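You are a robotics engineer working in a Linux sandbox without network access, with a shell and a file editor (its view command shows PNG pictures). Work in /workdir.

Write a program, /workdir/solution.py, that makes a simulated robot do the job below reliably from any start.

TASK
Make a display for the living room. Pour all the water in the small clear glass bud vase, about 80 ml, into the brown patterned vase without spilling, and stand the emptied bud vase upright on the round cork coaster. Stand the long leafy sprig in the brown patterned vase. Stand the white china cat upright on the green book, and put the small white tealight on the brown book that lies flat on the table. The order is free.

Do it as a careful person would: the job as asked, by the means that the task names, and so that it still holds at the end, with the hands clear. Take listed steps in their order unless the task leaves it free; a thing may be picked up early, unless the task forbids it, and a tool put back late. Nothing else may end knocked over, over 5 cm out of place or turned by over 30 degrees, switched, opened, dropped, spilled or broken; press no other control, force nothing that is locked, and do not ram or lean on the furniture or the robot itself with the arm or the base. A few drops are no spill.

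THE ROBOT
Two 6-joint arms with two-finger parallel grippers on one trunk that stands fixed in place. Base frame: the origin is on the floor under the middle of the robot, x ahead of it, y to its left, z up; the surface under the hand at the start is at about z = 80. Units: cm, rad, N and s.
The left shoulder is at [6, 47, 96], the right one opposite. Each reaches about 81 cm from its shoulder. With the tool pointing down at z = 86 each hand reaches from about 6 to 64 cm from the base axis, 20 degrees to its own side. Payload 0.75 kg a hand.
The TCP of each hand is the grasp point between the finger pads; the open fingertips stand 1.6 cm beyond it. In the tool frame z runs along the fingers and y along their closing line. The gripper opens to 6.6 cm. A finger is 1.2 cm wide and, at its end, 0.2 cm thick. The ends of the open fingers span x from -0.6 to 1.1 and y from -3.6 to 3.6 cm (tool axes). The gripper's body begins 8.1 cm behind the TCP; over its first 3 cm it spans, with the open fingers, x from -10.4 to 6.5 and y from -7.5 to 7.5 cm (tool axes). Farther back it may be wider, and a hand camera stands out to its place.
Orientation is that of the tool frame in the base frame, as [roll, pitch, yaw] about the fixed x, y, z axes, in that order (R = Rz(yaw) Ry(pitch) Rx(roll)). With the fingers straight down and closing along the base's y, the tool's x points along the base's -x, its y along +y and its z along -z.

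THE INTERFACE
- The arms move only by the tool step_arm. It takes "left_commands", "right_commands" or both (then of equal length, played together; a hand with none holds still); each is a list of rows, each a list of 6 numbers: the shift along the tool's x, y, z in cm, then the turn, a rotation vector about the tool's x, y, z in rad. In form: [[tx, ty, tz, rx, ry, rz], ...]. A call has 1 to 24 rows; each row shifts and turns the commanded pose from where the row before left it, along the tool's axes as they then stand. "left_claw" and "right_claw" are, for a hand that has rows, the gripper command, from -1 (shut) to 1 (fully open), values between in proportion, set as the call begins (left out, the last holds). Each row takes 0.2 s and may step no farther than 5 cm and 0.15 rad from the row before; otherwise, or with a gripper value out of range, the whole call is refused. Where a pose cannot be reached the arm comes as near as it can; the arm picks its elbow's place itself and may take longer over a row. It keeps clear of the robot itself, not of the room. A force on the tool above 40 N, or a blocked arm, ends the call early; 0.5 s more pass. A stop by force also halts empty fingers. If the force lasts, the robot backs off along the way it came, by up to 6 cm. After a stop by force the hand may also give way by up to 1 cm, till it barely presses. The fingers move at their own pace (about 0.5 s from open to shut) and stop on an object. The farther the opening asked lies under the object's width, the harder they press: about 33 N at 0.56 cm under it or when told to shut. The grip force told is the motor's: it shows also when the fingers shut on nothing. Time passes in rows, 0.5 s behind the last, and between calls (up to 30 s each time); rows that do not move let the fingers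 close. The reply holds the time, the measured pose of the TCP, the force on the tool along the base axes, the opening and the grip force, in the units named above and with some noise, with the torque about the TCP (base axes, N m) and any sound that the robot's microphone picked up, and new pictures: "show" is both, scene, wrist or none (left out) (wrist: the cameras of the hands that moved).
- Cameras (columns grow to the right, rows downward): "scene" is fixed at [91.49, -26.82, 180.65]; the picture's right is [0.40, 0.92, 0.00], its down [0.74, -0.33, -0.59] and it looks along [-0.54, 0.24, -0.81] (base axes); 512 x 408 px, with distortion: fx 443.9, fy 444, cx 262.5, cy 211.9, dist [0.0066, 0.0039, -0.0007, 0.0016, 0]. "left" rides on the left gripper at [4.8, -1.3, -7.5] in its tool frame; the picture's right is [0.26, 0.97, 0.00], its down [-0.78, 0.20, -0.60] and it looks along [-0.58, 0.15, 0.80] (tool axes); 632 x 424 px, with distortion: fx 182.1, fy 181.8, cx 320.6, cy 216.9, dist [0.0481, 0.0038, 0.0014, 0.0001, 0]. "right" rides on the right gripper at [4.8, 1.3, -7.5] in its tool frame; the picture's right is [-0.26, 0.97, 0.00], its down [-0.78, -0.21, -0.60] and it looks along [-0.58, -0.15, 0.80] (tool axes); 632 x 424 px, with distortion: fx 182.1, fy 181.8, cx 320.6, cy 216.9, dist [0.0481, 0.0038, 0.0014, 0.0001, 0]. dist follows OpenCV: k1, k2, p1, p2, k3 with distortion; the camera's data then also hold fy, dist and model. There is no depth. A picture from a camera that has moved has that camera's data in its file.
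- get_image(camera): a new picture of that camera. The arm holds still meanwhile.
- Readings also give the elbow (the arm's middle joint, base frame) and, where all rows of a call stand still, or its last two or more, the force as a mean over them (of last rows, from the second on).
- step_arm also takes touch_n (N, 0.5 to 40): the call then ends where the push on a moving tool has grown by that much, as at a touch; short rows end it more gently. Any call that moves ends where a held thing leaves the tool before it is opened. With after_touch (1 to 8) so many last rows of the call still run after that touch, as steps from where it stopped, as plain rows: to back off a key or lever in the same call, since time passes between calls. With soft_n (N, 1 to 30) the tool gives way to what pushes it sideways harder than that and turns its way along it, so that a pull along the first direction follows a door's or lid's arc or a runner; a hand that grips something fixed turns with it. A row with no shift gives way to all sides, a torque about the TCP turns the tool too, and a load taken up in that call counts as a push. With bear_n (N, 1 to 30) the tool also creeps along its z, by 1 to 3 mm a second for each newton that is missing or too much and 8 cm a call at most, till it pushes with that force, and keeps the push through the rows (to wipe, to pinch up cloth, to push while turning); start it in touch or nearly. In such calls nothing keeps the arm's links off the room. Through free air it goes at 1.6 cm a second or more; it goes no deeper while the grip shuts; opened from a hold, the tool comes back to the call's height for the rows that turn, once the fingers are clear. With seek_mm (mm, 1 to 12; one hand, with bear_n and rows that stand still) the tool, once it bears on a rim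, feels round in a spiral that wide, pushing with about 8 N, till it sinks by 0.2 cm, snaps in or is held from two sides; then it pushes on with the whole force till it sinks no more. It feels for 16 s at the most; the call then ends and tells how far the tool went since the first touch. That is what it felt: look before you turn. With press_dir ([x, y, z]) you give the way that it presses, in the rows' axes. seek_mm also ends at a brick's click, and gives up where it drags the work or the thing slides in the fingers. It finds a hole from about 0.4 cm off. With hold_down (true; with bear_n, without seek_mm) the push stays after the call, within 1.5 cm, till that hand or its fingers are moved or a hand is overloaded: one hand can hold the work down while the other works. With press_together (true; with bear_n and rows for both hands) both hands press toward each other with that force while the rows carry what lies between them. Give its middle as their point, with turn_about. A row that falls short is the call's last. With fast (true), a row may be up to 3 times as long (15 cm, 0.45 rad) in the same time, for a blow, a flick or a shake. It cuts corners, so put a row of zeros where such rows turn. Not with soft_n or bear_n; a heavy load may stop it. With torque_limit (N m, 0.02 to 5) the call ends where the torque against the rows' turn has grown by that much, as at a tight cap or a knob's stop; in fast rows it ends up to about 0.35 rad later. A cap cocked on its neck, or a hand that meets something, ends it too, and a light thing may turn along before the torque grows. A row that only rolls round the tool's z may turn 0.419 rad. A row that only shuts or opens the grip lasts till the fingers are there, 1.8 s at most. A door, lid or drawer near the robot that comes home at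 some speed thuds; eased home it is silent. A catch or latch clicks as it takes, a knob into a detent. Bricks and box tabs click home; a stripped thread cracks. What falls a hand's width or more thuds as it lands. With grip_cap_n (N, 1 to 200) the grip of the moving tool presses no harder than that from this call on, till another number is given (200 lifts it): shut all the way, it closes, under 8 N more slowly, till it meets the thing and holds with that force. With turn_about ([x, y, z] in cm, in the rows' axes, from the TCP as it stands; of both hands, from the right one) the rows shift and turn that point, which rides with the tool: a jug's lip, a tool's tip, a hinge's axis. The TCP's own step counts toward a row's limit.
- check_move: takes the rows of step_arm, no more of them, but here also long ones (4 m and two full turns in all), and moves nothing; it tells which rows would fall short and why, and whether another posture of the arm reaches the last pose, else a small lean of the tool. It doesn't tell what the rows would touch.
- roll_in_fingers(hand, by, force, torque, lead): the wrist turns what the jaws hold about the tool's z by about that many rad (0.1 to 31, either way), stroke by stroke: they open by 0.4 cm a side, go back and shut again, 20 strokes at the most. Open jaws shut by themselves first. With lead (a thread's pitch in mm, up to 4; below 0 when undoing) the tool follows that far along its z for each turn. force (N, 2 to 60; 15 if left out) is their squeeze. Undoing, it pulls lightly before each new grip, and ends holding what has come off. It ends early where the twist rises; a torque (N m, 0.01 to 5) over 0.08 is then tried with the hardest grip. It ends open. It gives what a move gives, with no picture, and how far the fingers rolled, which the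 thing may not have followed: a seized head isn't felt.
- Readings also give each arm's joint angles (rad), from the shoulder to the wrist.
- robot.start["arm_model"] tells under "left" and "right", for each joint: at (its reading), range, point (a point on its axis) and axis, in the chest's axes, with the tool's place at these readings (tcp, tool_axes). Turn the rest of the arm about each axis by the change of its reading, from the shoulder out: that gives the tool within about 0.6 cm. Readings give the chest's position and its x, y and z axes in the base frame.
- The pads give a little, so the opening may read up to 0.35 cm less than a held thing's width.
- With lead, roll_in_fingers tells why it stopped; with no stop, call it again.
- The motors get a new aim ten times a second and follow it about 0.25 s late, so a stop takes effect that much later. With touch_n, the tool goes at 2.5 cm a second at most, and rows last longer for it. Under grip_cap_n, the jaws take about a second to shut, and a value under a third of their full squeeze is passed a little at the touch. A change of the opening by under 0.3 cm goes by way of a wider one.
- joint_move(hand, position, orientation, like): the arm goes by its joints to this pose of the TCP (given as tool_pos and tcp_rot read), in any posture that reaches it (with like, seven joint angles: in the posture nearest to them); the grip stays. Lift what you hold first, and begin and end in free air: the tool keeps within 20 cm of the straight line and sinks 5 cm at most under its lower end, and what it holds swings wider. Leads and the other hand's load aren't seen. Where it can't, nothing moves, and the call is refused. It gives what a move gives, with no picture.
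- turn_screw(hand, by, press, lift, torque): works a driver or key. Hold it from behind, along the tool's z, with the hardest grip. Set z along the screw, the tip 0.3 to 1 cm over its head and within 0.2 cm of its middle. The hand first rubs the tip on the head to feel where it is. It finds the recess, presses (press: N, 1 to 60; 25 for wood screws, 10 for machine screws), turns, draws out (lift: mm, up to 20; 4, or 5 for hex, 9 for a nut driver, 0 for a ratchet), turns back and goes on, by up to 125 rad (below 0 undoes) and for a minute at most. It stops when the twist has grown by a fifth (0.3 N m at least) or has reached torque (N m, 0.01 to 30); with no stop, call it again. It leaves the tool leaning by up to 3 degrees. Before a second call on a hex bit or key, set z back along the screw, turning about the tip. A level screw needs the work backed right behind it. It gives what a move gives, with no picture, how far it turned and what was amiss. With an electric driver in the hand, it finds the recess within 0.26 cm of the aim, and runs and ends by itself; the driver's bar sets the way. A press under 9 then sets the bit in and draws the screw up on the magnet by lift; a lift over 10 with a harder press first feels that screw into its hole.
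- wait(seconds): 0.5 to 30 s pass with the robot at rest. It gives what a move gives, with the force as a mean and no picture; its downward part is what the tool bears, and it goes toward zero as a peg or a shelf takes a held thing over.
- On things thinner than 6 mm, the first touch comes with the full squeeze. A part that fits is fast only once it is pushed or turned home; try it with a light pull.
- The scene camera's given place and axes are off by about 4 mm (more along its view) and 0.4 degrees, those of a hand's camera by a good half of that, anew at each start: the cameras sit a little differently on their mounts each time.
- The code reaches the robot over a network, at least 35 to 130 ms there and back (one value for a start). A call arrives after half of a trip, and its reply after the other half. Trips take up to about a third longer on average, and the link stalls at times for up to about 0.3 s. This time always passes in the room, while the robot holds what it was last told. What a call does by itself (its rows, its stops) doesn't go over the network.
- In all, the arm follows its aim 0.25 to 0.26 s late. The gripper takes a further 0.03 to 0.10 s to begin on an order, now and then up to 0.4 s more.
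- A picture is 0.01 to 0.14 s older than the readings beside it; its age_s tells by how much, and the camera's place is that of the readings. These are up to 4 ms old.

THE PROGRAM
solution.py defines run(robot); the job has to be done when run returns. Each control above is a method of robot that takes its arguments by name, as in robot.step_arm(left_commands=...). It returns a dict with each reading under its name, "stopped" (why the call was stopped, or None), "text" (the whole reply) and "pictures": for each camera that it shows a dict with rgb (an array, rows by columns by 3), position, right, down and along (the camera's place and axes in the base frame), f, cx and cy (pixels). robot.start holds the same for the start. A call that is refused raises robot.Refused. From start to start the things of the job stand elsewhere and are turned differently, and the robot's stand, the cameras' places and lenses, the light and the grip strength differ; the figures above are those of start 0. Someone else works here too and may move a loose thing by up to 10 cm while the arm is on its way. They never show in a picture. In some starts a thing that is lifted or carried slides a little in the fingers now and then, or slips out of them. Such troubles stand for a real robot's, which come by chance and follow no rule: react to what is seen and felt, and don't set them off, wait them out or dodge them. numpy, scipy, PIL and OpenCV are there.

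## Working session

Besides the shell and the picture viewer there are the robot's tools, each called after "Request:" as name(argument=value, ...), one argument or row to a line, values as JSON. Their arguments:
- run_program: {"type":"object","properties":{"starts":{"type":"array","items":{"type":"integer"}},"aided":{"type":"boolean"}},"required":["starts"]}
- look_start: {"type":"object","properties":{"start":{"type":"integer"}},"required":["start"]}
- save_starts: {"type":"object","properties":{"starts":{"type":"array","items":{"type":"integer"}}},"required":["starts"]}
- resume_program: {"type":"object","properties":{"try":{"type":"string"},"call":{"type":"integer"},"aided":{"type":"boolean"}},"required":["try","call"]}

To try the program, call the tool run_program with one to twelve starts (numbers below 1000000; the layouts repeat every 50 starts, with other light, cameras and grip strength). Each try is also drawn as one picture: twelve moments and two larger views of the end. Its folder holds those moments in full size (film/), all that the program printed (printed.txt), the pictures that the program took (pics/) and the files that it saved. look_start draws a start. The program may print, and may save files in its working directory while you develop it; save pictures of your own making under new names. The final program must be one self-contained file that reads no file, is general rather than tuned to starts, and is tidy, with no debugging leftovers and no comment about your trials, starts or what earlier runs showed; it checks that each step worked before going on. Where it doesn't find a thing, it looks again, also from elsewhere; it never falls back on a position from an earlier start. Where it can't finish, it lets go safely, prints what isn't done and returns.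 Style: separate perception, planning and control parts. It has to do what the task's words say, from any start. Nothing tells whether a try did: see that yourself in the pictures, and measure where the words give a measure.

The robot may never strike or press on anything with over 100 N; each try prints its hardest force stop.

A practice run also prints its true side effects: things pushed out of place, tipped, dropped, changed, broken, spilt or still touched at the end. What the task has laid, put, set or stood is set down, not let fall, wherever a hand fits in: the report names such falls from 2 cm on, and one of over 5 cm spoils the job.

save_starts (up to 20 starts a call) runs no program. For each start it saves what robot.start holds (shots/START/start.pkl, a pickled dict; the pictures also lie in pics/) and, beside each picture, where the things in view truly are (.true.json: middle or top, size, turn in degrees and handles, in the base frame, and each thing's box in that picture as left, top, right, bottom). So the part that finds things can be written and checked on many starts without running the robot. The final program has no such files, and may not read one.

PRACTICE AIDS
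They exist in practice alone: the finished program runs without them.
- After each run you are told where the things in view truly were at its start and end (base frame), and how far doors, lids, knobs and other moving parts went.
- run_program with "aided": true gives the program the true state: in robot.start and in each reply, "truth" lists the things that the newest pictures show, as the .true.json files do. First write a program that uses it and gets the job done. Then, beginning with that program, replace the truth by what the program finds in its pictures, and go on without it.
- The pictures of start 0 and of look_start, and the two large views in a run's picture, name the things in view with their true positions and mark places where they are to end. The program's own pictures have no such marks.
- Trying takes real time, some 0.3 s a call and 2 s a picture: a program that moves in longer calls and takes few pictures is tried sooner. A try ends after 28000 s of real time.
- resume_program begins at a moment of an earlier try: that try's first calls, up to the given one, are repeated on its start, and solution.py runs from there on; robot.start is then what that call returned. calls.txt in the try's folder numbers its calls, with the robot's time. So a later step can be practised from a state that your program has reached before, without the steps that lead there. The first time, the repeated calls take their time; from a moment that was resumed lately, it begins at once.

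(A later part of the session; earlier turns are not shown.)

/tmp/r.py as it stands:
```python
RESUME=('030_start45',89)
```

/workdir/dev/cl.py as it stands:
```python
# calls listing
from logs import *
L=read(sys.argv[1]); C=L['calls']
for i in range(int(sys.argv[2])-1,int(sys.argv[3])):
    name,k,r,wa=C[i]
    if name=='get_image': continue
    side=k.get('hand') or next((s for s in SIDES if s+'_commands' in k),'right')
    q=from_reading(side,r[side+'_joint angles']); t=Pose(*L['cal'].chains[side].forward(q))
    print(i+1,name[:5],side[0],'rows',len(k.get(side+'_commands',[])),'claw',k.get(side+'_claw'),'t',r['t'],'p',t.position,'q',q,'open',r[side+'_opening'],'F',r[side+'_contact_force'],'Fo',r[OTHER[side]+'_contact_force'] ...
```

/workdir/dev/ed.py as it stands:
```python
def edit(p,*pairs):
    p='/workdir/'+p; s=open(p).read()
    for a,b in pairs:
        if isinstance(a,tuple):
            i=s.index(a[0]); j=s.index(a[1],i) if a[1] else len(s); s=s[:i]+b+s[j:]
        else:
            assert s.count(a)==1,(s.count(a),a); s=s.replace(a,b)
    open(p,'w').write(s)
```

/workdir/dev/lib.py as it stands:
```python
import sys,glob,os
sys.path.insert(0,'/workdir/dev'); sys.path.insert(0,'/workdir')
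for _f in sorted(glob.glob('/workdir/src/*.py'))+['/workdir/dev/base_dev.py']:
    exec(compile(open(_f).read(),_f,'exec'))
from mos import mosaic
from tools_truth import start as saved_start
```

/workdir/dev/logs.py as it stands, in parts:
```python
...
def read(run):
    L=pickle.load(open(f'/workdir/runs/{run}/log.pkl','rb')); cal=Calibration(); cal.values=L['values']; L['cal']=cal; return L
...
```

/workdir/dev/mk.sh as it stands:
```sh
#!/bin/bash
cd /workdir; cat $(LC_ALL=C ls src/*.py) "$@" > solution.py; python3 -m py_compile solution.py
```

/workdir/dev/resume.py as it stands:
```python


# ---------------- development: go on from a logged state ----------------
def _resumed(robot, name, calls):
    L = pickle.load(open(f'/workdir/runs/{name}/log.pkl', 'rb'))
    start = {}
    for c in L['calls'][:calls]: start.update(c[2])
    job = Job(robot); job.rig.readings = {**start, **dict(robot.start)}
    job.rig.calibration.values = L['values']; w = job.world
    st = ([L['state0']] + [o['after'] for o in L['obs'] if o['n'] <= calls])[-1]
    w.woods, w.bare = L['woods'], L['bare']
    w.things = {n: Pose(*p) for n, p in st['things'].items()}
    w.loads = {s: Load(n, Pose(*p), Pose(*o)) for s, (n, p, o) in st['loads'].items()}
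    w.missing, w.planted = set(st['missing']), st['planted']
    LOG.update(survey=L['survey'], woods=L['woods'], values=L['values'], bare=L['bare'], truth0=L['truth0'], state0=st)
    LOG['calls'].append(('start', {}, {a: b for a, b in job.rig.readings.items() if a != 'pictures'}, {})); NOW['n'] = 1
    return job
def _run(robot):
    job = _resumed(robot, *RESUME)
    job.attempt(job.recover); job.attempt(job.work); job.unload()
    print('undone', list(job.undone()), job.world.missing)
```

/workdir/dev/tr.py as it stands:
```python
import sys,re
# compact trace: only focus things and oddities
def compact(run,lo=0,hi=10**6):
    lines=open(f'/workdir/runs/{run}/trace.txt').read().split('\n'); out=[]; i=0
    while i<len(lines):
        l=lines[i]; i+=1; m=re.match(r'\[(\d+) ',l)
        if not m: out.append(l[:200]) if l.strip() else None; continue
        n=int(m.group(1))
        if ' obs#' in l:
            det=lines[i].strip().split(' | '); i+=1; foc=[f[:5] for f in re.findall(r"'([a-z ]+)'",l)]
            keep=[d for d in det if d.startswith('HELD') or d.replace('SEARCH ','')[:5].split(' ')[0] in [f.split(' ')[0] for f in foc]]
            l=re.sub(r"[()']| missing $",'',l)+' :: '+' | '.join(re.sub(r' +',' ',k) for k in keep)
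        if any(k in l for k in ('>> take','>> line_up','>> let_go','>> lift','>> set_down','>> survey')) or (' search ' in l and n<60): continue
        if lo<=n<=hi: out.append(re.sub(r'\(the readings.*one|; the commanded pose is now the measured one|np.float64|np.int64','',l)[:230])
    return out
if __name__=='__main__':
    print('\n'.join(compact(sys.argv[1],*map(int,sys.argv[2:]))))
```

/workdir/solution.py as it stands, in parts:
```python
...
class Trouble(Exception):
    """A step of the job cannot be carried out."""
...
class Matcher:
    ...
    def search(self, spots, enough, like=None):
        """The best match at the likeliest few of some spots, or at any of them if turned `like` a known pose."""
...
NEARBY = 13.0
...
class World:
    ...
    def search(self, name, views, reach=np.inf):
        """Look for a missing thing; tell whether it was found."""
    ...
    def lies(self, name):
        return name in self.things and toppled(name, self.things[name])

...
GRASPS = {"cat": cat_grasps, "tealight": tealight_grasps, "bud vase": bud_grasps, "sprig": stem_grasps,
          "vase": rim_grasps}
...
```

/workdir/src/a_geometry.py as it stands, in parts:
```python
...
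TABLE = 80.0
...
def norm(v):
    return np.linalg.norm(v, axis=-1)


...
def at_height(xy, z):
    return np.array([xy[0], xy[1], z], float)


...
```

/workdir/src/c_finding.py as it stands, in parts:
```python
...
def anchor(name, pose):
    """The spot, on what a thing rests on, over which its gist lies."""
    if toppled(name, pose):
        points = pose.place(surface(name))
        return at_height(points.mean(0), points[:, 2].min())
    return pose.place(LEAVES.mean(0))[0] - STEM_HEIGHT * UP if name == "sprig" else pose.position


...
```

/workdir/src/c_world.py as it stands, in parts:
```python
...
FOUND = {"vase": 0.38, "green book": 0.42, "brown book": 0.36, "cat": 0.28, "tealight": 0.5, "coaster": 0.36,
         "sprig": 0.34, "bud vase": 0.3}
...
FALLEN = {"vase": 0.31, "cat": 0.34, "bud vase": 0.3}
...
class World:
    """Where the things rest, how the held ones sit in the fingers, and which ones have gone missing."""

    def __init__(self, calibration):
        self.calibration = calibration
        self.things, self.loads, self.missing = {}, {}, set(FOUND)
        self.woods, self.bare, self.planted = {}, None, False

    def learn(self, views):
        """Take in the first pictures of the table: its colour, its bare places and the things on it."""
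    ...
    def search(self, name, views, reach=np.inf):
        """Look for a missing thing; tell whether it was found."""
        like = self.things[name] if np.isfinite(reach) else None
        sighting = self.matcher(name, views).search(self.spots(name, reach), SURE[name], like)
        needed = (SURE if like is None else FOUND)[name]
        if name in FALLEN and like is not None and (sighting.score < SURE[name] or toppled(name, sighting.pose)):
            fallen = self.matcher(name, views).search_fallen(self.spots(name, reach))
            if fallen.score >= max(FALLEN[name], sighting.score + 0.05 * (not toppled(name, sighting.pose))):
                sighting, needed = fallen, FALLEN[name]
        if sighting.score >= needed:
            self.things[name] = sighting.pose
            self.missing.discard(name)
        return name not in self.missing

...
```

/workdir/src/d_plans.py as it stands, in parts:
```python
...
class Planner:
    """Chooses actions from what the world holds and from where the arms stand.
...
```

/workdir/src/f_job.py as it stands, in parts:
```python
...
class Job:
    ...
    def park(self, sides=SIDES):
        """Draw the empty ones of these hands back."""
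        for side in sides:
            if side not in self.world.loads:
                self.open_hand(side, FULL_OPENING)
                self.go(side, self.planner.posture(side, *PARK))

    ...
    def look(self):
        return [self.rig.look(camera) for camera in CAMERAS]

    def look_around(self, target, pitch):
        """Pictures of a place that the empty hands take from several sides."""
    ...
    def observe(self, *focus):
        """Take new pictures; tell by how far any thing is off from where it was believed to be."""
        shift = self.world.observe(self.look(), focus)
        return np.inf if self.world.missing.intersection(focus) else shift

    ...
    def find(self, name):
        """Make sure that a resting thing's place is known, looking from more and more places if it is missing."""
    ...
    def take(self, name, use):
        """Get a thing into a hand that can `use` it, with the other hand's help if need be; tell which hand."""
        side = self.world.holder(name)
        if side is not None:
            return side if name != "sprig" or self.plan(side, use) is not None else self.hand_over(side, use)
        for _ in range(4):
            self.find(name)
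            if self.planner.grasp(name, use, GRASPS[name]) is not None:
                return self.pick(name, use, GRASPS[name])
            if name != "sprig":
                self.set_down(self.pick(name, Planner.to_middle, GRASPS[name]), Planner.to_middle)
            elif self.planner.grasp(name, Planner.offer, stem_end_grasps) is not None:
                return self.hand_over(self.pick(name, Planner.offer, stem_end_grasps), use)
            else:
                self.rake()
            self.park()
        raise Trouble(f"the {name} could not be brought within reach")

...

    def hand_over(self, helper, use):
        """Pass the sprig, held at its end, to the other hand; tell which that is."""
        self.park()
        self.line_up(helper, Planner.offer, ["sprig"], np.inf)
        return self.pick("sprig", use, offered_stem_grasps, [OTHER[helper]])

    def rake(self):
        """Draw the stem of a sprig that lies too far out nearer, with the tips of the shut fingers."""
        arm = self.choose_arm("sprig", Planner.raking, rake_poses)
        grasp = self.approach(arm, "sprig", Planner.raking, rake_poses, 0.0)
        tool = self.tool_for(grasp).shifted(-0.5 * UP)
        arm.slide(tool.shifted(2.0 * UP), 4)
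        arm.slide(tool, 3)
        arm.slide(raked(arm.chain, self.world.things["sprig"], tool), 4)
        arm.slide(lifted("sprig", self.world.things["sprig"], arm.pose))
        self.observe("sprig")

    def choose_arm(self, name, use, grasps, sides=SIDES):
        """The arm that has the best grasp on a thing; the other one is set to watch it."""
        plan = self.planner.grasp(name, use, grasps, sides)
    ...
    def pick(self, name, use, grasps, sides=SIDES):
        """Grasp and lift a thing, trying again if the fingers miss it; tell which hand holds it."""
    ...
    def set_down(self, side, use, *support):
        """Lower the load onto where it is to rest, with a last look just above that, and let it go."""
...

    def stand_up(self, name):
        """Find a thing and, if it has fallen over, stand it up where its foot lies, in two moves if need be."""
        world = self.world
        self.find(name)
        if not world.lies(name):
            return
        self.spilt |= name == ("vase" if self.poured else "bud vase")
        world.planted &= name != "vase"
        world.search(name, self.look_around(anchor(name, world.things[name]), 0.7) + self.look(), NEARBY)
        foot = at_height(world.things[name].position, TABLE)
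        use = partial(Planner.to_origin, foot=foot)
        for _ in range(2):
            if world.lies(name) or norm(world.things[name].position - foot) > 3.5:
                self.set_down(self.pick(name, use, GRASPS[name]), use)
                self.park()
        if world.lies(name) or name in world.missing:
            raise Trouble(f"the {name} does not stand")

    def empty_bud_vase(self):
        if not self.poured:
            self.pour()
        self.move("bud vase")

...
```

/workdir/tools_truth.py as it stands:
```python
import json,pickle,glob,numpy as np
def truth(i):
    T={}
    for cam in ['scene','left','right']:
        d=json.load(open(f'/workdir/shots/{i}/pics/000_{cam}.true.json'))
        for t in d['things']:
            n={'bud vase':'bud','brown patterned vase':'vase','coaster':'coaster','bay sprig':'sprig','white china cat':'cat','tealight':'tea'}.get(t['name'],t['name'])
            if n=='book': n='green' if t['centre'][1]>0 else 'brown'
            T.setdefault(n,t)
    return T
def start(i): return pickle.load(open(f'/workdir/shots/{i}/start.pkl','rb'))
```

View /workdir/runs/032_start45/film.png

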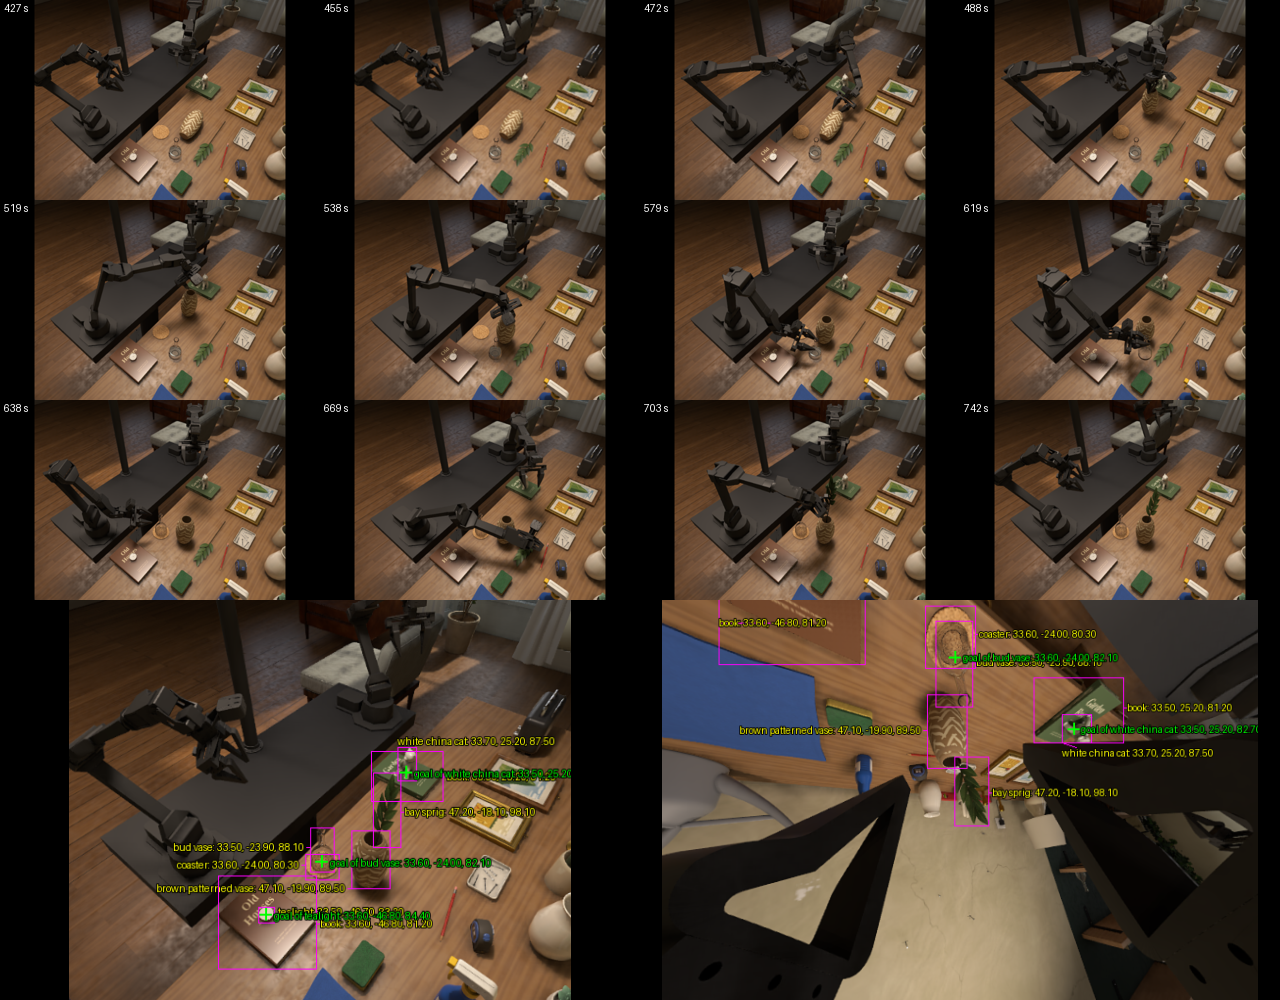

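```bash
cd /workdir/dev; export OMP_NUM_THREADS=1 OPENBLAS_NUM_THREADS=1; cat > t11.py <<'E'
from logs import *
for run in ['015_start55','016_start55','017_start55','018_start55','019_start55','021_start55','022_start55']:
    try: L=read(run)
    except Exception as e: print(run,e); continue
    last=None; print(run)
    for k,o in enumerate(L['obs']):
        t=o['truth'].get('brown patterned vase')
        if t and (t['centre'],t.get('tilt'))!=last: last=(t['centre'],t.get('tilt')); print('  ',k,o['n'],o['focus'],t['centre'],t.get('tilt'),t['yaw'])
E
python3 t11.py | head -60
```

```text
015_start55
   0 59 ('cat',) [49.2, -4.1, 89.5] 0 57.0
016_start55 [Errno 2] No such file or directory: '/workdir/runs/016_start55/log.pkl'
017_start55
   0 58 ('cat',) [49.2, -4.1, 89.5] 0 57.0
   5 91 ('tealight',) [50.9, -7.4, 84.9] 85 33.0
018_start55 [Errno 2] No such file or directory: '/workdir/runs/018_start55/log.pkl'
019_start55
   0 58 ('cat',) [49.2, -4.1, 89.5] 0 57.0
021_start55
   0 11 () [50.9, -7.4, 84.9] 85 33.0
   8 57 ('vase',) [51.6, -9.3, 84.8] 95 24.0
   9 61 ('vase',) [52.0, -10.1, 84.9] 85 29.0
   13 90 ('vase',) [52.8, -11.2, 84.7] 85 23.0
   16 104 ('vase',) [53.5, -12.4, 84.7] 85 17.0
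   20 126 ('vase',) [54.1, -13.6, 84.8] 84 12.0
   21 130 ('vase',) [54.0, -13.6, 84.7] 85 12.0
   23 140 ('vase',) [54.5, -14.7, 84.7] 85 7.0
   24 147 ('vase',) [55.0, -15.9, 84.7] 85 3.0
   26 155 ('vase',) [55.1, -15.9, 84.7] 85 3.0
   27 162 ('vase',) [55.3, -16.7, 84.7] 85 0.0
022_start55
   0 11 () [50.9, -7.4, 84.9] 85 33.0
   9 65 ('vase',) [51.3, -4.1, 96.5] 50 63.0
   10 69 ('vase',) [37.0, 0.3, 92.7] 4 79.0
   11 75 ('vase',) [37.2, -0.3, 90.3] 1 80.0
   12 82 ('vase',) [37.3, 0.1, 89.5] 0 80.0
```

```bash
cd /workdir/dev; python3 - <<'E'
from ed import edit
edit('src/c_world.py',
('''    """Where the things rest, how the held ones sit in the fingers, and which ones have gone missing."""''',
 '''    """Where the things rest, how the held ones sit in the fingers, which are missing and where toppled ones stood."""'''),
('self.things, self.loads, self.missing = {}, {}, set(FOUND)','self.things, self.loads, self.stood, self.missing = {}, {}, {}, set(FOUND)'),
('''                sighting, needed = fallen, FALLEN[name]
''','''                sighting, needed = fallen, FALLEN[name]
                self.stood.setdefault(name, anchor(name, like))
'''))
edit('src/f_job.py',
('stand it up where its foot lies, in two moves if need be','stand it up where it stood, in two moves if need be'),
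('''        foot = at_height(world.things[name].position, TABLE)
        use = partial(Planner.to_origin, foot=foot)
''','''        foot = world.stood.get(name, anchor(name, world.things[name]))
        use = partial(Planner.to_origin, foot=foot)
'''),
('norm(world.things[name].position - foot) > 3.5','norm(world.things[name].position - foot) > 3.0'))
E
./mk.sh dev/harness.py dev/resume.py /tmp/r.py
```

```text
(no output)
```

Request:
resume_program(
  try="030_start45",
  call=178,
  aided=true,
)

```text
start 45: the program ran to its end; ended at 713 s after 197 calls; force stops 11, the hardest at 40 N; side effects: carved vase was pushed out of place; picture: runs/033_start45/film.png
truly, at the start (base frame, cm): bud vase middle [48.6, -30.5, 87.5], turned 84.0 degrees; brown patterned vase middle [45.9, -10.0, 89.5], turned -56.0 degrees; coaster middle [33.6, -24.0, 80.3], turned 174.0 degrees; bay sprig middle [60.1, -11.0, 80.5], turned 0.0 degrees; white china cat middle [31.8, 1.7, 85.1], turned -22.0 degrees; book middle [33.5, 25.2, 81.2], turned -180.0 degrees; tealight middle [34.0, -8.8, 80.8], turned 110.0 degrees; book middle [33.5, -46.8, 81.2], turned -180.0 degrees
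truly, at the end (base frame, cm): bud vase middle [33.7, -24.1, 88.1], turned 109.0 degrees; brown patterned vase middle [41.2, -3.7, 89.5], turned 41.0 degrees; coaster middle [33.6, -24.0, 80.3], turned 174.0 degrees; bay sprig middle [40.4, -2.0, 98.1], turned 150.0 degrees; white china cat middle [33.7, 25.2, 87.5], turned -42.0 degrees; book middle [33.5, 25.2, 81.2], turned -178.0 degrees; tealight middle [33.5, -46.7, 83.2], turned 81.0 degrees; book middle [33.6, -46.8, 81.2], turned 180.0 degrees
truly, parts that move: third table drawer slides from 0 (shut) to 340 (open) mm: 0 at the start, 0 to 0 on the way, 0 at the end; water mister trigger turns from 0 (shut) to 20 (open) degrees: -0 at the start, -0 to -0 on the way, -0 at the end; second table drawer slides from 0 (shut) to 340 (open) mm: 0 at the start, 0 to 0 on the way, 0 at the end
Trouble: the left arm was stopped: stopped (left hand): the force on the tool passed its limit at 40 N (the readings are from after the stop); the commanded pose is now the measured one.
Trouble: the left arm was stopped: stopped (left hand): the force on the tool passed its limit at 40 N (the readings are from after the stop); the commanded pose is now the measured one.
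Trouble: the left arm was stopped: stopped in row 6 (left hand): the force on the tool passed its limit at 40 N (the readings are from after the stop); the commanded pose is now the measured one.
undone [] set()
```

```bash
cd /workdir; python3 dev/tr.py 033_start45 | cut -c1-180 | head -40; cd dev; python3 cl.py 033_start45 40 72 | cut -c1-190
```

```text
[1 0s] >> recover
[1 0s] >> review
[4 0s] obs#0  shift 0.00 missing {vase} :: vase 0.10/1.5/0.4 | SEARCH vase 0.13/1.4 at [44.03 -8.39 80. ]
[7 0s] >> pour
[23 455s] >> pick vase functools.partial(<function Planner.to_origin at 0x7f1e60a28cc0>, foot=array([45.95, -9.78, 80.  ])) rim_grasps
[29 468s] obs#3 vase, shift 0.38 :: vase 0.56/1.5/0.4
[34 471s] obs#4 vase, shift 0.71 :: vase 0.49/1.2/0.7
[36 477s] reach_for True opening 0.57 q [-0.62  0.94  1.07 -1.24  1.15  1.73]
[40 482s] obs#5 vase, shift 12.89 :: HELD vase 0.46/1.1/12.9 d=[12.25 -1.88 3.53] r=[ 0.01 -43.84 -17.82]
[44 487s] obs#6 vase, shift 1.01 :: HELD vase 0.54/1.3/1.0 d=[-0.9 -0.41 -0.21] r=[-1.55 2.28 0.93]
[45 490s] STOPPED stopped in row 7 (left hand): the force on the tool passed its limit at 40 N 
[48 493s] STOPPED stopped in row 1 (left hand): the force on the tool passed its limit at 40 N 
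[49 494s] STOPPED stopped (left hand): the force on the tool passed its limit at 40 N 
[49 494s] TROUBLE the left arm was stopped: stopped (left hand): the force on the tool passed its limit at 40 N  @ command < send < settle < set_down < stand_up < pour < empty_bud_
[49 494s] >> recover
[51 497s] STOPPED stopped in row 7 (left hand): the force on the tool passed its limit at 40 N 
[52 498s] STOPPED stopped (left hand): the force on the tool passed its limit at 40 N 
[52 498s] TROUBLE the left arm was stopped: stopped (left hand): the force on the tool passed its limit at 40 N  @ command < send < follow < back_off < recover
[52 498s] >> recover
[54 501s] STOPPED stopped in row 6 (left hand): the force on the tool passed its limit at 40 N 
[56 504s] STOPPED stopped in row 6 (left hand): the force on the tool passed its limit at 40 N 
[58 506s] STOPPED stopped in row 6 (left hand): the force on the tool passed its limit at 40 N 
[59 507s] TROUBLE the left arm was stopped: stopped in row 6 (left hand): the force on the tool passed its limit at 40 N  @ send < follow < back_off < recover
[59 507s] >> recover
[61 510s] STOPPED stopped in row 7 (left hand): the force on the tool passed its limit at 40 N 
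[63 512s] STOPPED stopped in row 4 (left hand): the force on the tool passed its limit at 40 N 
[69 517s] obs#7 vase, shift 0.44 :: HELD vase 0.56/1.3/0.4 d=[-0.05 -0.43 0.08] r=[-1.86 0.55 0.24]
[70 520s] STOPPED stopped in row 5 (left hand): the force on the tool passed its limit at 40 N 
[77 524s] obs#8 vase, shift 0.54 :: HELD vase 0.52/1.2/0.5 d=[ 0.54 -0. -0. ] r=[ 0. -2.26 -1.08]
[84 533s] obs#9 vase, shift 0.71 :: vase 0.64/2.8/0.7
[84 533s] >> review
[91 542s] obs#10  shift 0.00 :: 
[91 542s] >> pour
[91 542s] >> pick bud vase pour_and_place bud_grasps
[97 561s] obs#11 bud vase, shift 0.23 :: bud v 0.49/2.7/0.2
[102 565s] obs#12 bud vase, shift 0.14 :: bud v 0.44/2.4/0.1
[104 569s] reach_for True opening 1.5 q [ 0.37  0.3   2.42 -0.01 -0.87 -0.02]
[110 578s] obs#13 bud vase, vase shift 0.64 :: HELD bud v 0.42/1.2/0.6 d=[ 0.1 0.1 -0.37] r=[ 2.14 -1.22 -0. ] | vase 0.66/1.0/0.3
[110 578s] >> tip right ((1.0807523794595884), (-1))
[116 584s] obs#14 bud vase, vase shift 0.33 :: HELD bud v 0.46/1.3/0.3 d=[-0.17 0.15 -0.19] r=[ 0.78 -0.34 0.01] | vase 0.63/1.0/0.1
41 step_ l rows 18 claw None t 487.1 p [ 40.26  -7.43 103.19] q [-0.94  0.81  0.5  -0.22  1.34 -0.54] open 0.44 F [-12.2, 19.5, -10.8] Fo [-0.5, -2.3, 0.1]   
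45 step_ l rows 9 claw None t 489.9 p [40.21 -7.42 99.89] q [-0.93  0.8   0.6  -0.25  1.28 -0.52] open 0.44 F [-19.3, 26.0, -14.3] Fo [-1.0, -2.3, -5.3] stopped in row 7 (left hand): the for
46 joint l rows 0 claw None t 490.8 p [40.22 -7.4  99.8 ] q [-0.93  0.78  0.65 -0.28  1.24 -0.5 ] open 0.44 F [17.2, -21.9, 6.1] Fo [-2.4, -2.8, -4.1]   
47 step_ l rows 1 claw None t 491.6 p [40.31 -7.32 99.8 ] q [-0.92  0.78  0.66 -0.28  1.23 -0.5 ] open 0.44 F [20.5, -27.9, 7.4] Fo [-1.9, -1.6, -4.3]   
48 step_ l rows 1 claw None t 492.8 p [40.25 -7.34 99.85] q [-0.92  0.77  0.67 -0.28  1.23 -0.5 ] open 0.43 F [17.0, -20.7, 11.5] Fo [-2.3, -2.9, -4.6] stopped in row 1 (left hand): the forc
49 joint l rows 0 claw None t 494.1 p [40.28 -7.38 99.85] q [-0.92  0.77  0.68 -0.28  1.22 -0.5 ] open 0.43 F [17.5, -22.6, 10.5] Fo [-1.9, -2.6, -3.8] stopped (left hand): the force on the 
50 joint l rows 0 claw None t 494.9 p [40.27 -7.3  99.81] q [-0.92  0.77  0.68 -0.28  1.22 -0.5 ] open 0.43 F [11.7, -16.0, 3.8] Fo [-1.9, -1.9, -1.4]   
51 step_ l rows 7 claw None t 496.8 p [ 40.16  -5.44 101.34] q [-0.91  0.77  0.61 -0.28  1.36 -0.52] open 0.43 F [7.7, -7.7, 2.7] Fo [-1.3, -0.9, -3.2] stopped in row 7 (left hand): the forc
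52 joint l rows 0 claw None t 498.2 p [40.55 -6.94 99.8 ] q [-0.92  0.77  0.68 -0.28  1.23 -0.5 ] open 0.43 F [15.8, -20.5, 9.7] Fo [-0.9, -1.8, -2.2] stopped (left hand): the force on the t
53 joint l rows 0 claw None t 499.1 p [40.51 -6.85 99.8 ] q [-0.92  0.77  0.68 -0.28  1.23 -0.51] open 0.44 F [-2.4, 3.6, -6.3] Fo [-1.0, -1.3, -2.3]   
54 step_ l rows 7 claw None t 500.9 p [ 40.55  -5.02 100.71] q [-0.9   0.76  0.64 -0.28  1.35 -0.52] open 0.43 F [4.4, -5.7, 2.4] Fo [-2.2, -2.1, -1.8] stopped in row 6 (left hand): the forc
55 joint l rows 0 claw None t 501.8 p [ 40.76  -6.57 100.33] q [-0.91  0.76  0.67 -0.28  1.25 -0.51] open 0.43 F [19.0, -23.7, -0.2] Fo [-2.1, -2.6, -3.0]   
56 step_ l rows 7 claw None t 503.6 p [ 40.38  -5.08 101.15] q [-0.9   0.76  0.63 -0.28  1.35 -0.52] open 0.43 F [4.1, -4.4, 3.0] Fo [-0.8, -0.9, -3.5] stopped in row 6 (left hand): the forc
57 joint l rows 0 claw None t 504.6 p [ 40.72  -6.59 100.75] q [-0.91  0.76  0.66 -0.28  1.25 -0.51] open 0.43 F [22.3, -26.4, 3.2] Fo [-1.3, -1.5, -1.6]   
58 step_ l rows 7 claw None t 506.3 p [ 40.45  -5.07 100.58] q [-0.9   0.76  0.65 -0.28  1.33 -0.52] open 0.43 F [7.7, -8.1, 2.7] Fo [-1.5, -1.7, -2.2] stopped in row 6 (left hand): the forc
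59 joint l rows 0 claw None t 507.3 p [ 40.63  -6.43 100.92] q [-0.91  0.76  0.66 -0.28  1.26 -0.51] open 0.43 F [6.3, -6.4, -5.0] Fo [-0.3, -1.9, -0.8]   
60 joint l rows 0 claw None t 508.1 p [ 40.61  -6.35 100.94] q [-0.91  0.76  0.66 -0.27  1.26 -0.51] open 0.43 F [-12.8, 15.2, -12.5] Fo [-0.3, -1.3, -2.3]   
61 step_ l rows 7 claw None t 510.1 p [ 40.39  -4.07 104.  ] q [-0.89  0.75  0.56 -0.27  1.44 -0.54] open 0.43 F [4.5, -4.6, 4.0] Fo [-0.8, -0.2, -1.5] stopped in row 7 (left hand): the forc
62 joint l rows 0 claw None t 511.2 p [ 40.77  -6.02 102.14] q [-0.91  0.75  0.63 -0.27  1.29 -0.52] open 0.43 F [20.9, -26.0, 4.5] Fo [-1.6, -0.4, -2.4]   
63 step_ l rows 7 claw None t 512.5 p [ 40.78  -5.63 102.02] q [-0.9   0.74  0.64 -0.27  1.3  -0.52] open 0.43 F [2.6, -1.5, 0.6] Fo [-0.5, -1.2, -1.8] stopped in row 4 (left hand): the forc
64 joint l rows 0 claw None t 513.4 p [ 40.72  -6.11 102.04] q [-0.91  0.74  0.65 -0.27  1.28 -0.52] open 0.43 F [21.3, -26.4, 3.7] Fo [-0.5, 0.9, -1.0]   
65 step_ l rows 7 claw None t 515.4 p [ 40.11  -3.49 107.81] q [-0.89  0.71  0.5  -0.27  1.48 -0.54] open 0.43 F [3.7, -5.6, -11.3] Fo [0.2, -0.8, -0.6]   
66 step_ l rows 5 claw None t 517.1 p [ 41.47  -6.17 103.68] q [-0.95  0.76  0.57 -0.08  1.3  -0.9 ] open 0.43 F [-7.9, 12.3, -5.8] Fo [-0.5, -0.1, -0.8]   
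70 step_ l rows 12 claw None t 519.5 p [ 41.46  -6.16 100.61] q [-0.95  0.76  0.66 -0.09  1.24 -0.9 ] open 0.43 F [-16.4, 21.5, -13.9] Fo [-0.6, -1.1, -3.1] stopped in row 5 (left hand): the
71 joint l rows 0 claw None t 520.5 p [41.49 -6.16 99.9 ] q [-0.95  0.71  0.78 -0.12  1.14 -0.89] open 0.44 F [20.9, -29.2, 4.8] Fo [-1.2, -0.9, -1.8]   
72 step_ l rows 4 claw None t 522.0 p [41.57 -6.13 99.81] q [-0.94  0.69  0.83 -0.13  1.09 -0.88] open 0.44 F [17.9, -25.8, 7.5] Fo [-1.5, -0.7, -1.6]   
```

```bash
cd /workdir/dev; python3 - <<'E'
from ed import edit
edit('src/f_job.py',
(('    def stand_up','    def empty_bud_vase'),'''    def stand_up(self, name):
        """Find a thing and, if it has fallen over, stand it on its foot and then back where it stood."""
        world = self.world
        self.find(name)
        if world.lies(name):
            world.search(name, self.look_around(anchor(name, world.things[name]), 0.7) + self.look(), NEARBY)
        if world.lies(name):
            self.spilt |= name == ("vase" if self.poured else "bud vase")
            world.planted &= name != "vase"
            self.carry(name, Planner.to_middle)
        if world.lies(name) or name in world.missing:
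            raise Trouble(f"the {name} does not stand")
        foot = world.stood.pop(name, world.things[name].position)
        if norm(foot - world.things[name].position) > 3.0:
            self.carry(name, partial(Planner.to_origin, foot=foot))

'''),
('''                self.set_down(self.pick(name, Planner.to_middle, GRASPS[name]), Planner.to_middle)
''','''                self.carry(name, Planner.to_middle)
'''),
('''                self.rake()
            self.park()
''','''                self.rake()
'''),
('''        self.observe("sprig")

    def choose_arm''','''        self.observe("sprig")
        self.park()

    def choose_arm'''),
('''    def hand_over(self''','''    def carry(self, name, use):
        self.set_down(self.pick(name, use, GRASPS[name]), use)
        self.park()

    def hand_over(self'''))
E
./mk.sh dev/harness.py dev/resume.py /tmp/r.py; grep -n "^STRETCHED" ../solution.py
```

```text
37:STRETCHED = 1.1
```

Request:
resume_program(
  try="030_start45",
  call=178,
  aided=true,
)

```text
start 45: the program ran to its end; ended at 730 s after 199 calls; force stops 0; side effects: none; picture: runs/034_start45/film.png
truly, at the start (base frame, cm): bud vase middle [48.6, -30.5, 87.5], turned 84.0 degrees; brown patterned vase middle [45.9, -10.0, 89.5], turned -56.0 degrees; coaster middle [33.6, -24.0, 80.3], turned 174.0 degrees; bay sprig middle [60.1, -11.0, 80.5], turned 0.0 degrees; white china cat middle [31.8, 1.7, 85.1], turned -22.0 degrees; book middle [33.5, 25.2, 81.2], turned -180.0 degrees; tealight middle [34.0, -8.8, 80.8], turned 110.0 degrees; book middle [33.5, -46.8, 81.2], turned -180.0 degrees
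truly, at the end (base frame, cm): bud vase middle [33.5, -24.2, 88.1], turned 109.0 degrees; brown patterned vase middle [46.0, -10.4, 89.5], turned 35.0 degrees; coaster middle [33.6, -24.0, 80.3], turned 174.0 degrees; bay sprig middle [44.1, -10.3, 98.1], turned 103.0 degrees; white china cat middle [33.7, 25.2, 87.5], turned -42.0 degrees; book middle [33.5, 25.2, 81.2], turned -178.0 degrees; tealight middle [33.5, -46.7, 83.2], turned 81.0 degrees; book middle [33.6, -46.8, 81.2], turned 180.0 degrees
truly, parts that move: third table drawer slides from 0 (shut) to 340 (open) mm: 0 at the start, 0 to 0 on the way, 0 at the end; water mister trigger turns from 0 (shut) to 20 (open) degrees: -0 at the start, -0 to -0 on the way, -0 at the end; second table drawer slides from 0 (shut) to 340 (open) mm: 0 at the start, 0 to 0 on the way, 0 at the end
undone [] set()
```

View /workdir/runs/034_start45/film.png

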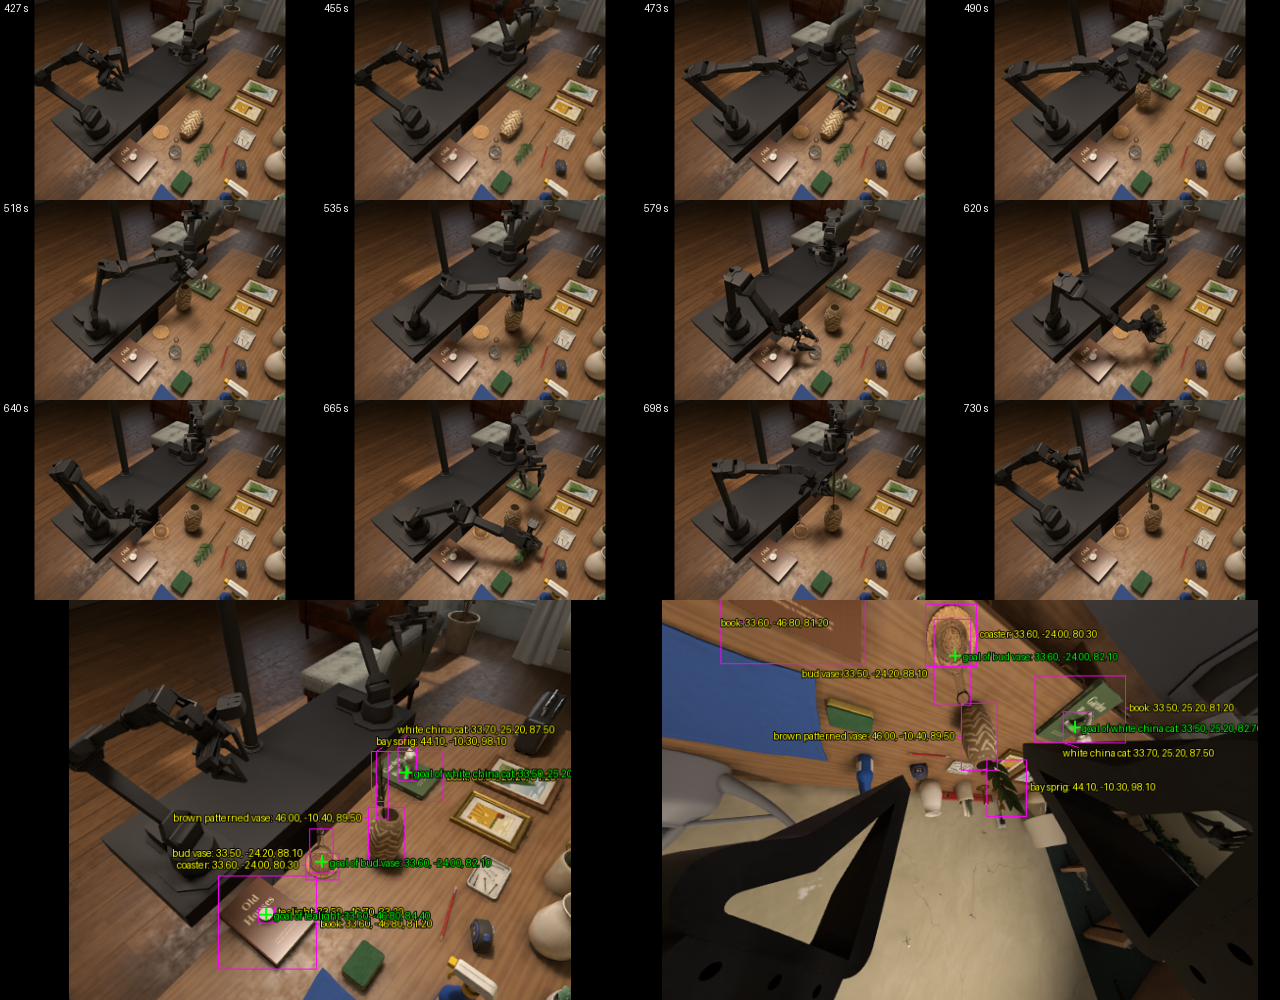

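```bash
cd /workdir/dev; export OMP_NUM_THREADS=1 OPENBLAS_NUM_THREADS=1; ./mk.sh; cat fuzz.py; cat lib.py | head -20; (timeout 500 python3 fuzz.py 0 30 > /tmp/fz_a.txt 2>&1 &) ; timeout 500 python3 fuzz.py 30 60 > /tmp/fz_b.txt 2>&1; sleep 15; cut -c1-200 /tmp/fz_a.txt /tmp/fz_b.txt | tail -64
```

```text
# random troubles on the kinematic stand-in, to shake out exceptions in the recovery paths
from fake import *
import io, contextlib
WIDTH['vase']=0.6
def land(f,name,p,rng):
    c=p.place(surface(name)).mean(0); c[:2]+=rng.normal(size=2)*1.5; c[0]=max(c[0],27); c[2]=TABLE
    if name=='sprig':
        b=bearing(p.axes[:,2])+rng.normal()*0.5
        return standing(c,b+np.pi/2)*Pose(np.array([0,18,STEM_HEIGHT]),turn(0,np.pi/2))
    for s in GOALS.values():
        l=f.W[s].inverse().place(c)[0]
        if s in BOOKS and np.all(np.abs(l[:2])<BOOK[:2]/2): c[2]=TABLE+BOOK[2]
    if name in FALLEN and rng.random()<0.6:
        ls=lying_poses(name); return standing(c,rng.uniform(0,6.3))*ls[rng.integers(len(ls))]
    return standing(c,rng.uniform(0,6.3))
class Fuzz(Fake):
    def step_arm(s,**k):
        rng=s.rng
        for side in SIDES:
            if side+'_claw' in k and k[side+'_claw']<-0.99 and toppled('vase',s.W['vase']) and norm(s.tool(side).position-s.W['vase'].place(18*UP)[0])<4:
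                s.held[side]=('vase',s.tool(side).inverse()*s.W['vase']); s.r[side+'_opening']=0.6; return s.out()
        for side in list(s.held):
            if side+'_commands' in k and side+'_claw' not in k and rng.random()<s.slip:
                k[side+'_commands']=k[side+'_commands'][:rng.integers(1,len(k[side+'_commands'])+1)]
                Fake.step_arm(s,**k); n=s.held.pop(side)[0]; s.W[n]=land(s,n,s.W[n],rng); s.r[side+'_opening']=0.0; s.notes.append('slip '+n+'*'*bool(toppled(n,s.W[n])))
                return dict(s.out(),stopped='the held thing left the tool')
        if s.n>40 and rng.random()<s.slip/25 and not any(n=='vase' for n,_ in s.held.values()):
            s.W['vase']=land(s,'vase',s.W['vase'],rng); s.notes.append('vase'+'*'*bool(toppled('vase',s.W['vase'])))
        if s.n>40 and rng.random()<s.slip/6:
            s.notes.append('force'); return dict(s.out(),stopped='force above 40 N')
        return Fake.step_arm(s,**k)
def mock2(f):
    mock(f); rng=f.rng
    def search(s,name,views,reach=np.inf):
        if rng.random()<f.blind or name==f.never: return False
        s.things[name]=f.W[name]; s.missing.discard(name); return True
    def follow(s,name,views,measure):
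        p=f.W[name]
        if rng.random()<f.blind/20 or toppled(name,p)!=toppled(name,s.things[name]): s.missing.add(name); return
        if name!='sprig' and not toppled(name,p): p=standing(at_height(p.position,s.things[name].position[2]),bearing(p.axes[:,0]))
        s.things[name]=p; s.missing.discard(name)
    L=World.learn
    def learn(s,views):
        L(s,views)
        for n in FOUND:
            if rng.random()<f.blind/4 or n==f.never: del s.things[n]; s.missing.add(n)
    World.search,World.follow,World.learn=search,follow,learn
    World.leaves_over_vase=lambda s,v:float(f.W['sprig'].axes[2,2]>0.8)
    def rake(job):
        RAKE(job); p=f.W['sprig']; c=anchor('sprig',p); d=nearer(NOMINAL['right'],p)
        new=p.position+6*d; R=swing(unit((p.position-c)*[1,1,0]),unit((new-c)*[1,1,0])); f.W['sprig']=Pose(c+R@(p.position-c),R@p.axes); job.observe('sprig')
    Job.rake=rake
RAKE=Job.rake
for seed in range(int(sys.argv[1]),int(sys.argv[2])):
    i=seed%38; f=Fuzz(i,seed); f.slip=f.rng.choice([0.03,0.08]); f.blind=f.rng.choice([0,0.3]); f.never=f.rng.choice(list(FOUND)) if f.rng.random()<0.1 else None; mock2(f); t=time.process_time()
    buf=io.StringIO()
    try:
        with contextlib.redirect_stdout(buf): run(f)
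    except Exception: print('CRASH',repr(sys.exc_info()[1]),[(x.name,x.lineno) for x in traceback.extract_tb(sys.exc_info()[2])[-6:]])
    W=f.W; off=[round(float(norm((W[a_].position-W[b].position)[:2])),1) for a_,b in list(GOALS.items())+[('sprig','vase')]]
    lines=buf.getvalue().strip().split('\n'); bad=[l for l in lines if l.startswith('Not')]
    print(seed,'calls',f.n,'cpu',round(time.process_time()-t),'off',off,'held',list(f.held),f.never or '',[n[:14] for n in f.notes],[b[4:24] for b in bad],sorted({l[9:60] for l in lines if l.startswith('Trouble') and 'stopped' not in l}) if bad else '',flush=True)
import sys,glob,os
sys.path.insert(0,'/workdir/dev'); sys.path.insert(0,'/workdir')
for _f in sorted(glob.glob('/workdir/src/*.py'))+['/workdir/dev/base_dev.py']:
    exec(compile(open(_f).read(),_f,'exec'))
from mos import mosaic
from tools_truth import start as saved_start
0 calls 381 cpu 77 off [0.0, 52.1, 17.3, 19.3] held [] brown book ['moved vase [ 2', 'slip bud vase*', 'vase*', 'slip bud vase*', 'force', 'slip bud vase*', 'slip bud vase*', 'slip sprig', 'force', 'v
1 calls 302 cpu 86 off [0.0, 0.0, 0.0, 0.1] held []  ['slip tealight', 'slip bud vase*', 'force', 'slip bud vase*', 'force', 'moved sprig [9', 'force'] ['done: pour without s'] ['no grasp on the sprig
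2 calls 142 cpu 25 off [0.0, 0.0, 21.4, 0.0] held []  ['moved vase [-4', 'slip bud vase*'] ['done: empty the bud ', 'done: pour without s'] ['no grasp on the bud vase is within reach.']
3 calls 161 cpu 36 off [0.0, 0.0, 0.0, 0.0] held []  ['moved vase [-0', 'force', 'force'] [] 
4 calls 219 cpu 47 off [0.0, 0.0, 0.0, 0.0] held []  ['moved vase [ 2', 'force', 'force', 'force', 'force'] [] 
5 calls 187 cpu 25 off [0.0, 0.0, 0.0, 0.0] held []  ['moved vase [6.', 'slip cat*', 'slip cat', 'vase', 'slip bud vase*', 'vase'] [] 
6 calls 233 cpu 42 off [0.0, 0.0, 1.5, 17.5] held []  ['slip cat*', 'force', 'slip bud vase', 'force', 'moved sprig [ ', 'slip sprig', 'slip sprig'] ['seen at the end: the'] ['there is no clear way fo
7 calls 148 cpu 22 off [0.0, 0.0, 0.0, 0.0] held []  ['force', 'moved coaster '] [] 
8 calls 139 cpu 22 off [0.0, 0.0, 0.0, 0.0] held []  ['moved vase [-6'] [] 
9 calls 128 cpu 23 off [0.0, 0.0, 0.0, 0.0] held []  ['moved bud vase', 'force'] [] 
10 calls 174 cpu 27 off [0.0, 0.0, 0.0, 0.0] held []  ['moved vase [-5', 'slip bud vase*', 'force', 'slip bud vase*', 'slip bud vase*'] [] 
11 calls 215 cpu 46 off [0.0, 0.0, 0.0, 0.0] held []  ['moved cat [0.1', 'slip bud vase*', 'force'] ['done: pour without s'] ['the cat is nowhere to be seen.']
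30 calls 161 cpu 26 off [21.3, 0.0, 0.0, 0.0] held [] cat ['moved cat [1.4'] ['done: stand the cat ', 'seen at the end: the'] ['the cat is nowhere to be seen.']
31 calls 172 cpu 45 off [0.0, 0.0, 0.0, 18.6] held []  ['slip tealight', 'vase*', 'force', 'moved sprig [-', 'slip sprig'] ['done: pour without s', 'seen at the end: the'] ['there is no clear way for 
32 calls 122 cpu 19 off [0.0, 0.0, 0.0, 0.0] held []  ['moved coaster '] [] 
33 calls 218 cpu 32 off [0.0, 0.0, 0.0, 0.0] held []  ['slip tealight', 'slip sprig', 'force', 'vase*'] ['done: pour without s'] ['no grasp on the sprig is within reach.']
34 calls 292 cpu 89 off [0.0, 0.0, 13.4, 0.0] held []  ['moved cat [ 0.', 'force', 'slip bud vase', 'slip bud vase*', 'force', 'slip bud vase*', 'slip bud vase*', 'slip bud vase*'] ['done: empty the b
35 calls 132 cpu 22 off [0.0, 0.0, 0.0, 0.0] held []  ['moved cat [ 5.'] [] 
36 calls 155 cpu 27 off [0.0, 0.0, 0.0, 0.0] held []  ['force', 'vase*', 'moved bud vase'] [] 
37 calls 180 cpu 21 off [0.0, 0.0, 18.0, 0.0] held [] coaster ['moved tealight', 'slip cat*', 'force'] ['done: empty the bud ', 'seen at the end: the'] ['the coaster is nowhere to be seen.']
38 calls 247 cpu 51 off [0.0, 0.0, 18.0, 24.9] held []  ['moved tealight', 'force', 'slip bud vase*', 'force', 'force'] ['done: empty the bud ', 'done: stand the spri', 'done: pour without s'] ['no gr
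39 calls 250 cpu 42 off [0.0, 0.0, 35.4, 0.0] held []  ['slip tealight', 'slip tealight', 'moved coaster ', 'slip bud vase', 'force', 'slip bud vase*', 'force', 'slip sprig'] ['done: empty the bud ', 
40 calls 285 cpu 82 off [0.0, 0.0, 18.4, 0.0] held []  ['slip cat*', 'slip bud vase', 'slip bud vase*', 'vase*', 'moved sprig [ ', 'force', 'slip bud vase*', 'force', 'slip bud vase'] ['done: empty th
41 calls 131 cpu 21 off [0.0, 0.0, 0.0, 16.1] held []  ['moved vase [-4', 'slip sprig', 'slip sprig'] ['seen at the end: the'] ['there is no clear way for the right arm.']
```

```bash
cd /workdir/dev; export OMP_NUM_THREADS=1 OPENBLAS_NUM_THREADS=1; pgrep -af fuzz; grep -c CRASH /tmp/fz_a.txt /tmp/fz_b.txt; sed -n 140,240p ../src/d_planning.py; cat fdbg.py
```

```text
/tmp/fz_a.txt:0
/tmp/fz_b.txt:0
    return np.maximum(norm(chain.forward(b)[0] - chain.forward(a)[0]), (change * [30, 30, 30, 12, 16, 10]).max(-1))


def wrist_corners(a, b):
    """Way points from `a` toward `b` that keep the forearm's twist while the wrist passes through straight."""
    if a[4] * b[4] >= 0:
        return [a]
    shares = np.clip((1.3 * STRAIGHT_WRIST * np.sign([a[4], b[4]]) - a[4]) / (b[4] - a[4]), 0, 1)
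    corners = a + shares[:, None] * (b - a)
    corners[:, 3] = a[3] if shares[0] == 0 else b[3] if shares[1] == 1 else corners[:, 3].mean()
    return [a, *corners]


def elbow_corners(a, b):
    """Way points from `a` toward `b` that turn a stretched arm's shoulder and elbow in turn, lifting first."""
    if (b[1] - a[1]) * (b[2] - a[2]) >= 0 or min(a[2], b[2]) >= STRETCHED:
        return [a]
    first, last = a + np.clip((np.minimum([a[2], b[2]], STRETCHED) - a[2]) / (b[2] - a[2]), 0, 1)[:, None] * (b - a)
    corner = (first + last) / 2
    corner[1:3] = np.minimum(first, last)[1:3]
    return [a, first, corner, last]


def joint_path(chain, points, spacing=1.5):
    """A dense path through joint angles that the robot can follow."""
    for corners in (elbow_corners, wrist_corners):
        points = [q for a, b in zip(points[:-1], points[1:]) for q in corners(a, b)] + [points[-1]]
    return np.concatenate([np.linspace(a, b, 2 + int(travel(chain, a, b) / spacing))
                           for a, b in zip(points[:-1], points[1:])])


def tool_path(chain, tools, bend):
    """Joint angles through a dense list of poses, or None if the arm cannot follow them smoothly."""
    path = chain.inverse(*tools, bend)
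    return path if np.abs(np.diff(path, axis=0)).max() < 0.3 else None


def tool_line(chain, q, goal, spacing=0.5):
    """Joint angles along a straight line of the TCP from `q` to a pose, or None."""
    position, axes = chain.forward(q)
    shift, rotation = goal.position - position, to_rotvec(goal.axes @ axes.T)
    share = np.linspace(0, 1, 2 + int(max(norm(shift), 15 * norm(rotation)) / spacing))[:, None]
    return tool_path(chain, Pose(position + share * shift, from_rotvec(share * rotation) @ axes), bend_of(q))


def plan_transit(space, start, goal, upright=None, wanted=2.5, needed=0.5):
    """A joint path with the best clearance that a search over one or two way points finds, or None.

    `upright` is the axis of a load, in tool axes, that is to be carried level and low.
    """
    chain, rng = space.chain, np.random.default_rng(0)
    ends = space.clearance([start, goal])
    ceiling = chain.forward(np.array([start, goal]))[0][:, 2].max() + 3

    def rate(points, floor):
        path = joint_path(chain, points)
        gone = np.r_[0, np.cumsum(travel(chain, path[:-1], path[1:]))]
        cost = 0.004 * gone[-1]
        if upright is not None:
            positions, axes = chain.forward(path)
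            tilts = np.arccos(np.clip((axes @ upright)[:, 2], -1, 1))
            cost += 8 * max(0.0, tilts.max() - max(0.15, tilts[0])) + 0.04 * max(0.0, positions[:, 2].max() - ceiling)
        if -cost <= floor:
            return -np.inf, -np.inf, path
        due = np.minimum(wanted, np.minimum(ends[0] + 0.3 * gone, ends[1] + 0.3 * (gone[-1] - gone)))
        for stride in (5, 1):
            found = space.clearance(path[::stride])
            score = min(0.0, (found - due[::stride]).min()) - cost
            if score <= floor:
                return -np.inf, -np.inf, path
        return score, (found - np.minimum(due - 0.2, needed)).min(), path

    def way_point(share, spread):
        q = start + share * (goal - start)
        position, axes = chain.forward(q)
        if upright is not None:
            axes = swing(axes @ upright, UP) @ axes
        rise = 12 if upright is None else rng.uniform(0, 12)
        shifted = position + spread * (rng.normal(size=3) * [7, 7, rise / 2] + rise * UP - 6 * heading(q[0]))
        axes = turn(2, chain.outward(shifted) - chain.outward(position) + spread * rng.normal() * 0.3) @ axes
        return chain.inverse(shifted, axes, bend_of(q))

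    best = rate([start, goal], -np.inf)
    enough = -0.2 - 0.007 * travel(chain, start, goal)
    for attempt in range(600):
        if best[0] > enough or (attempt > 120 and best[1] >= 0 and best[0] > enough - 0.006 * attempt):
            break
        shares = [rng.uniform(0, 1)] if attempt % 2 else [rng.uniform(0, 0.3), rng.uniform(0.7, 1)]
        vias = [way_point(share, rng.uniform(0.02, 0.4 + min(1.0, attempt / 60))) for share in shares]
        if np.isfinite(vias).all():
            best = max(best, rate([start, *vias, goal], best[0]), key=lambda rated: rated[0])
    return best[2] if best[1] >= 0 else None
from fake import *
import lib
inner=lib.plan_transit
def pt(space,start,goal,*a,**k):
    r=inner(space,start,goal,*a,**k)
    if r is None:
        print('NO TRANSIT',space.chain.side,start,goal,space.chain.forward(start)[0],space.chain.forward(goal)[0],[f.name for f in traceback.extract_stack()[-7:-1]])
        for n,o in space.obstacles.items():
            s2=Space(space.chain,{n:o},3); s2.tips=space.tips; c=s2.clearance([start,goal])
            if c.min()<3: print('   ',n,c)
    return r
lib.plan_transit=pt
for a in sys.argv[1:]:
    i,_,seed=a.partition(':'); f=Fake(int(i),int(seed) if seed else None); mock(f); run(f); print(a,f.notes)
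```

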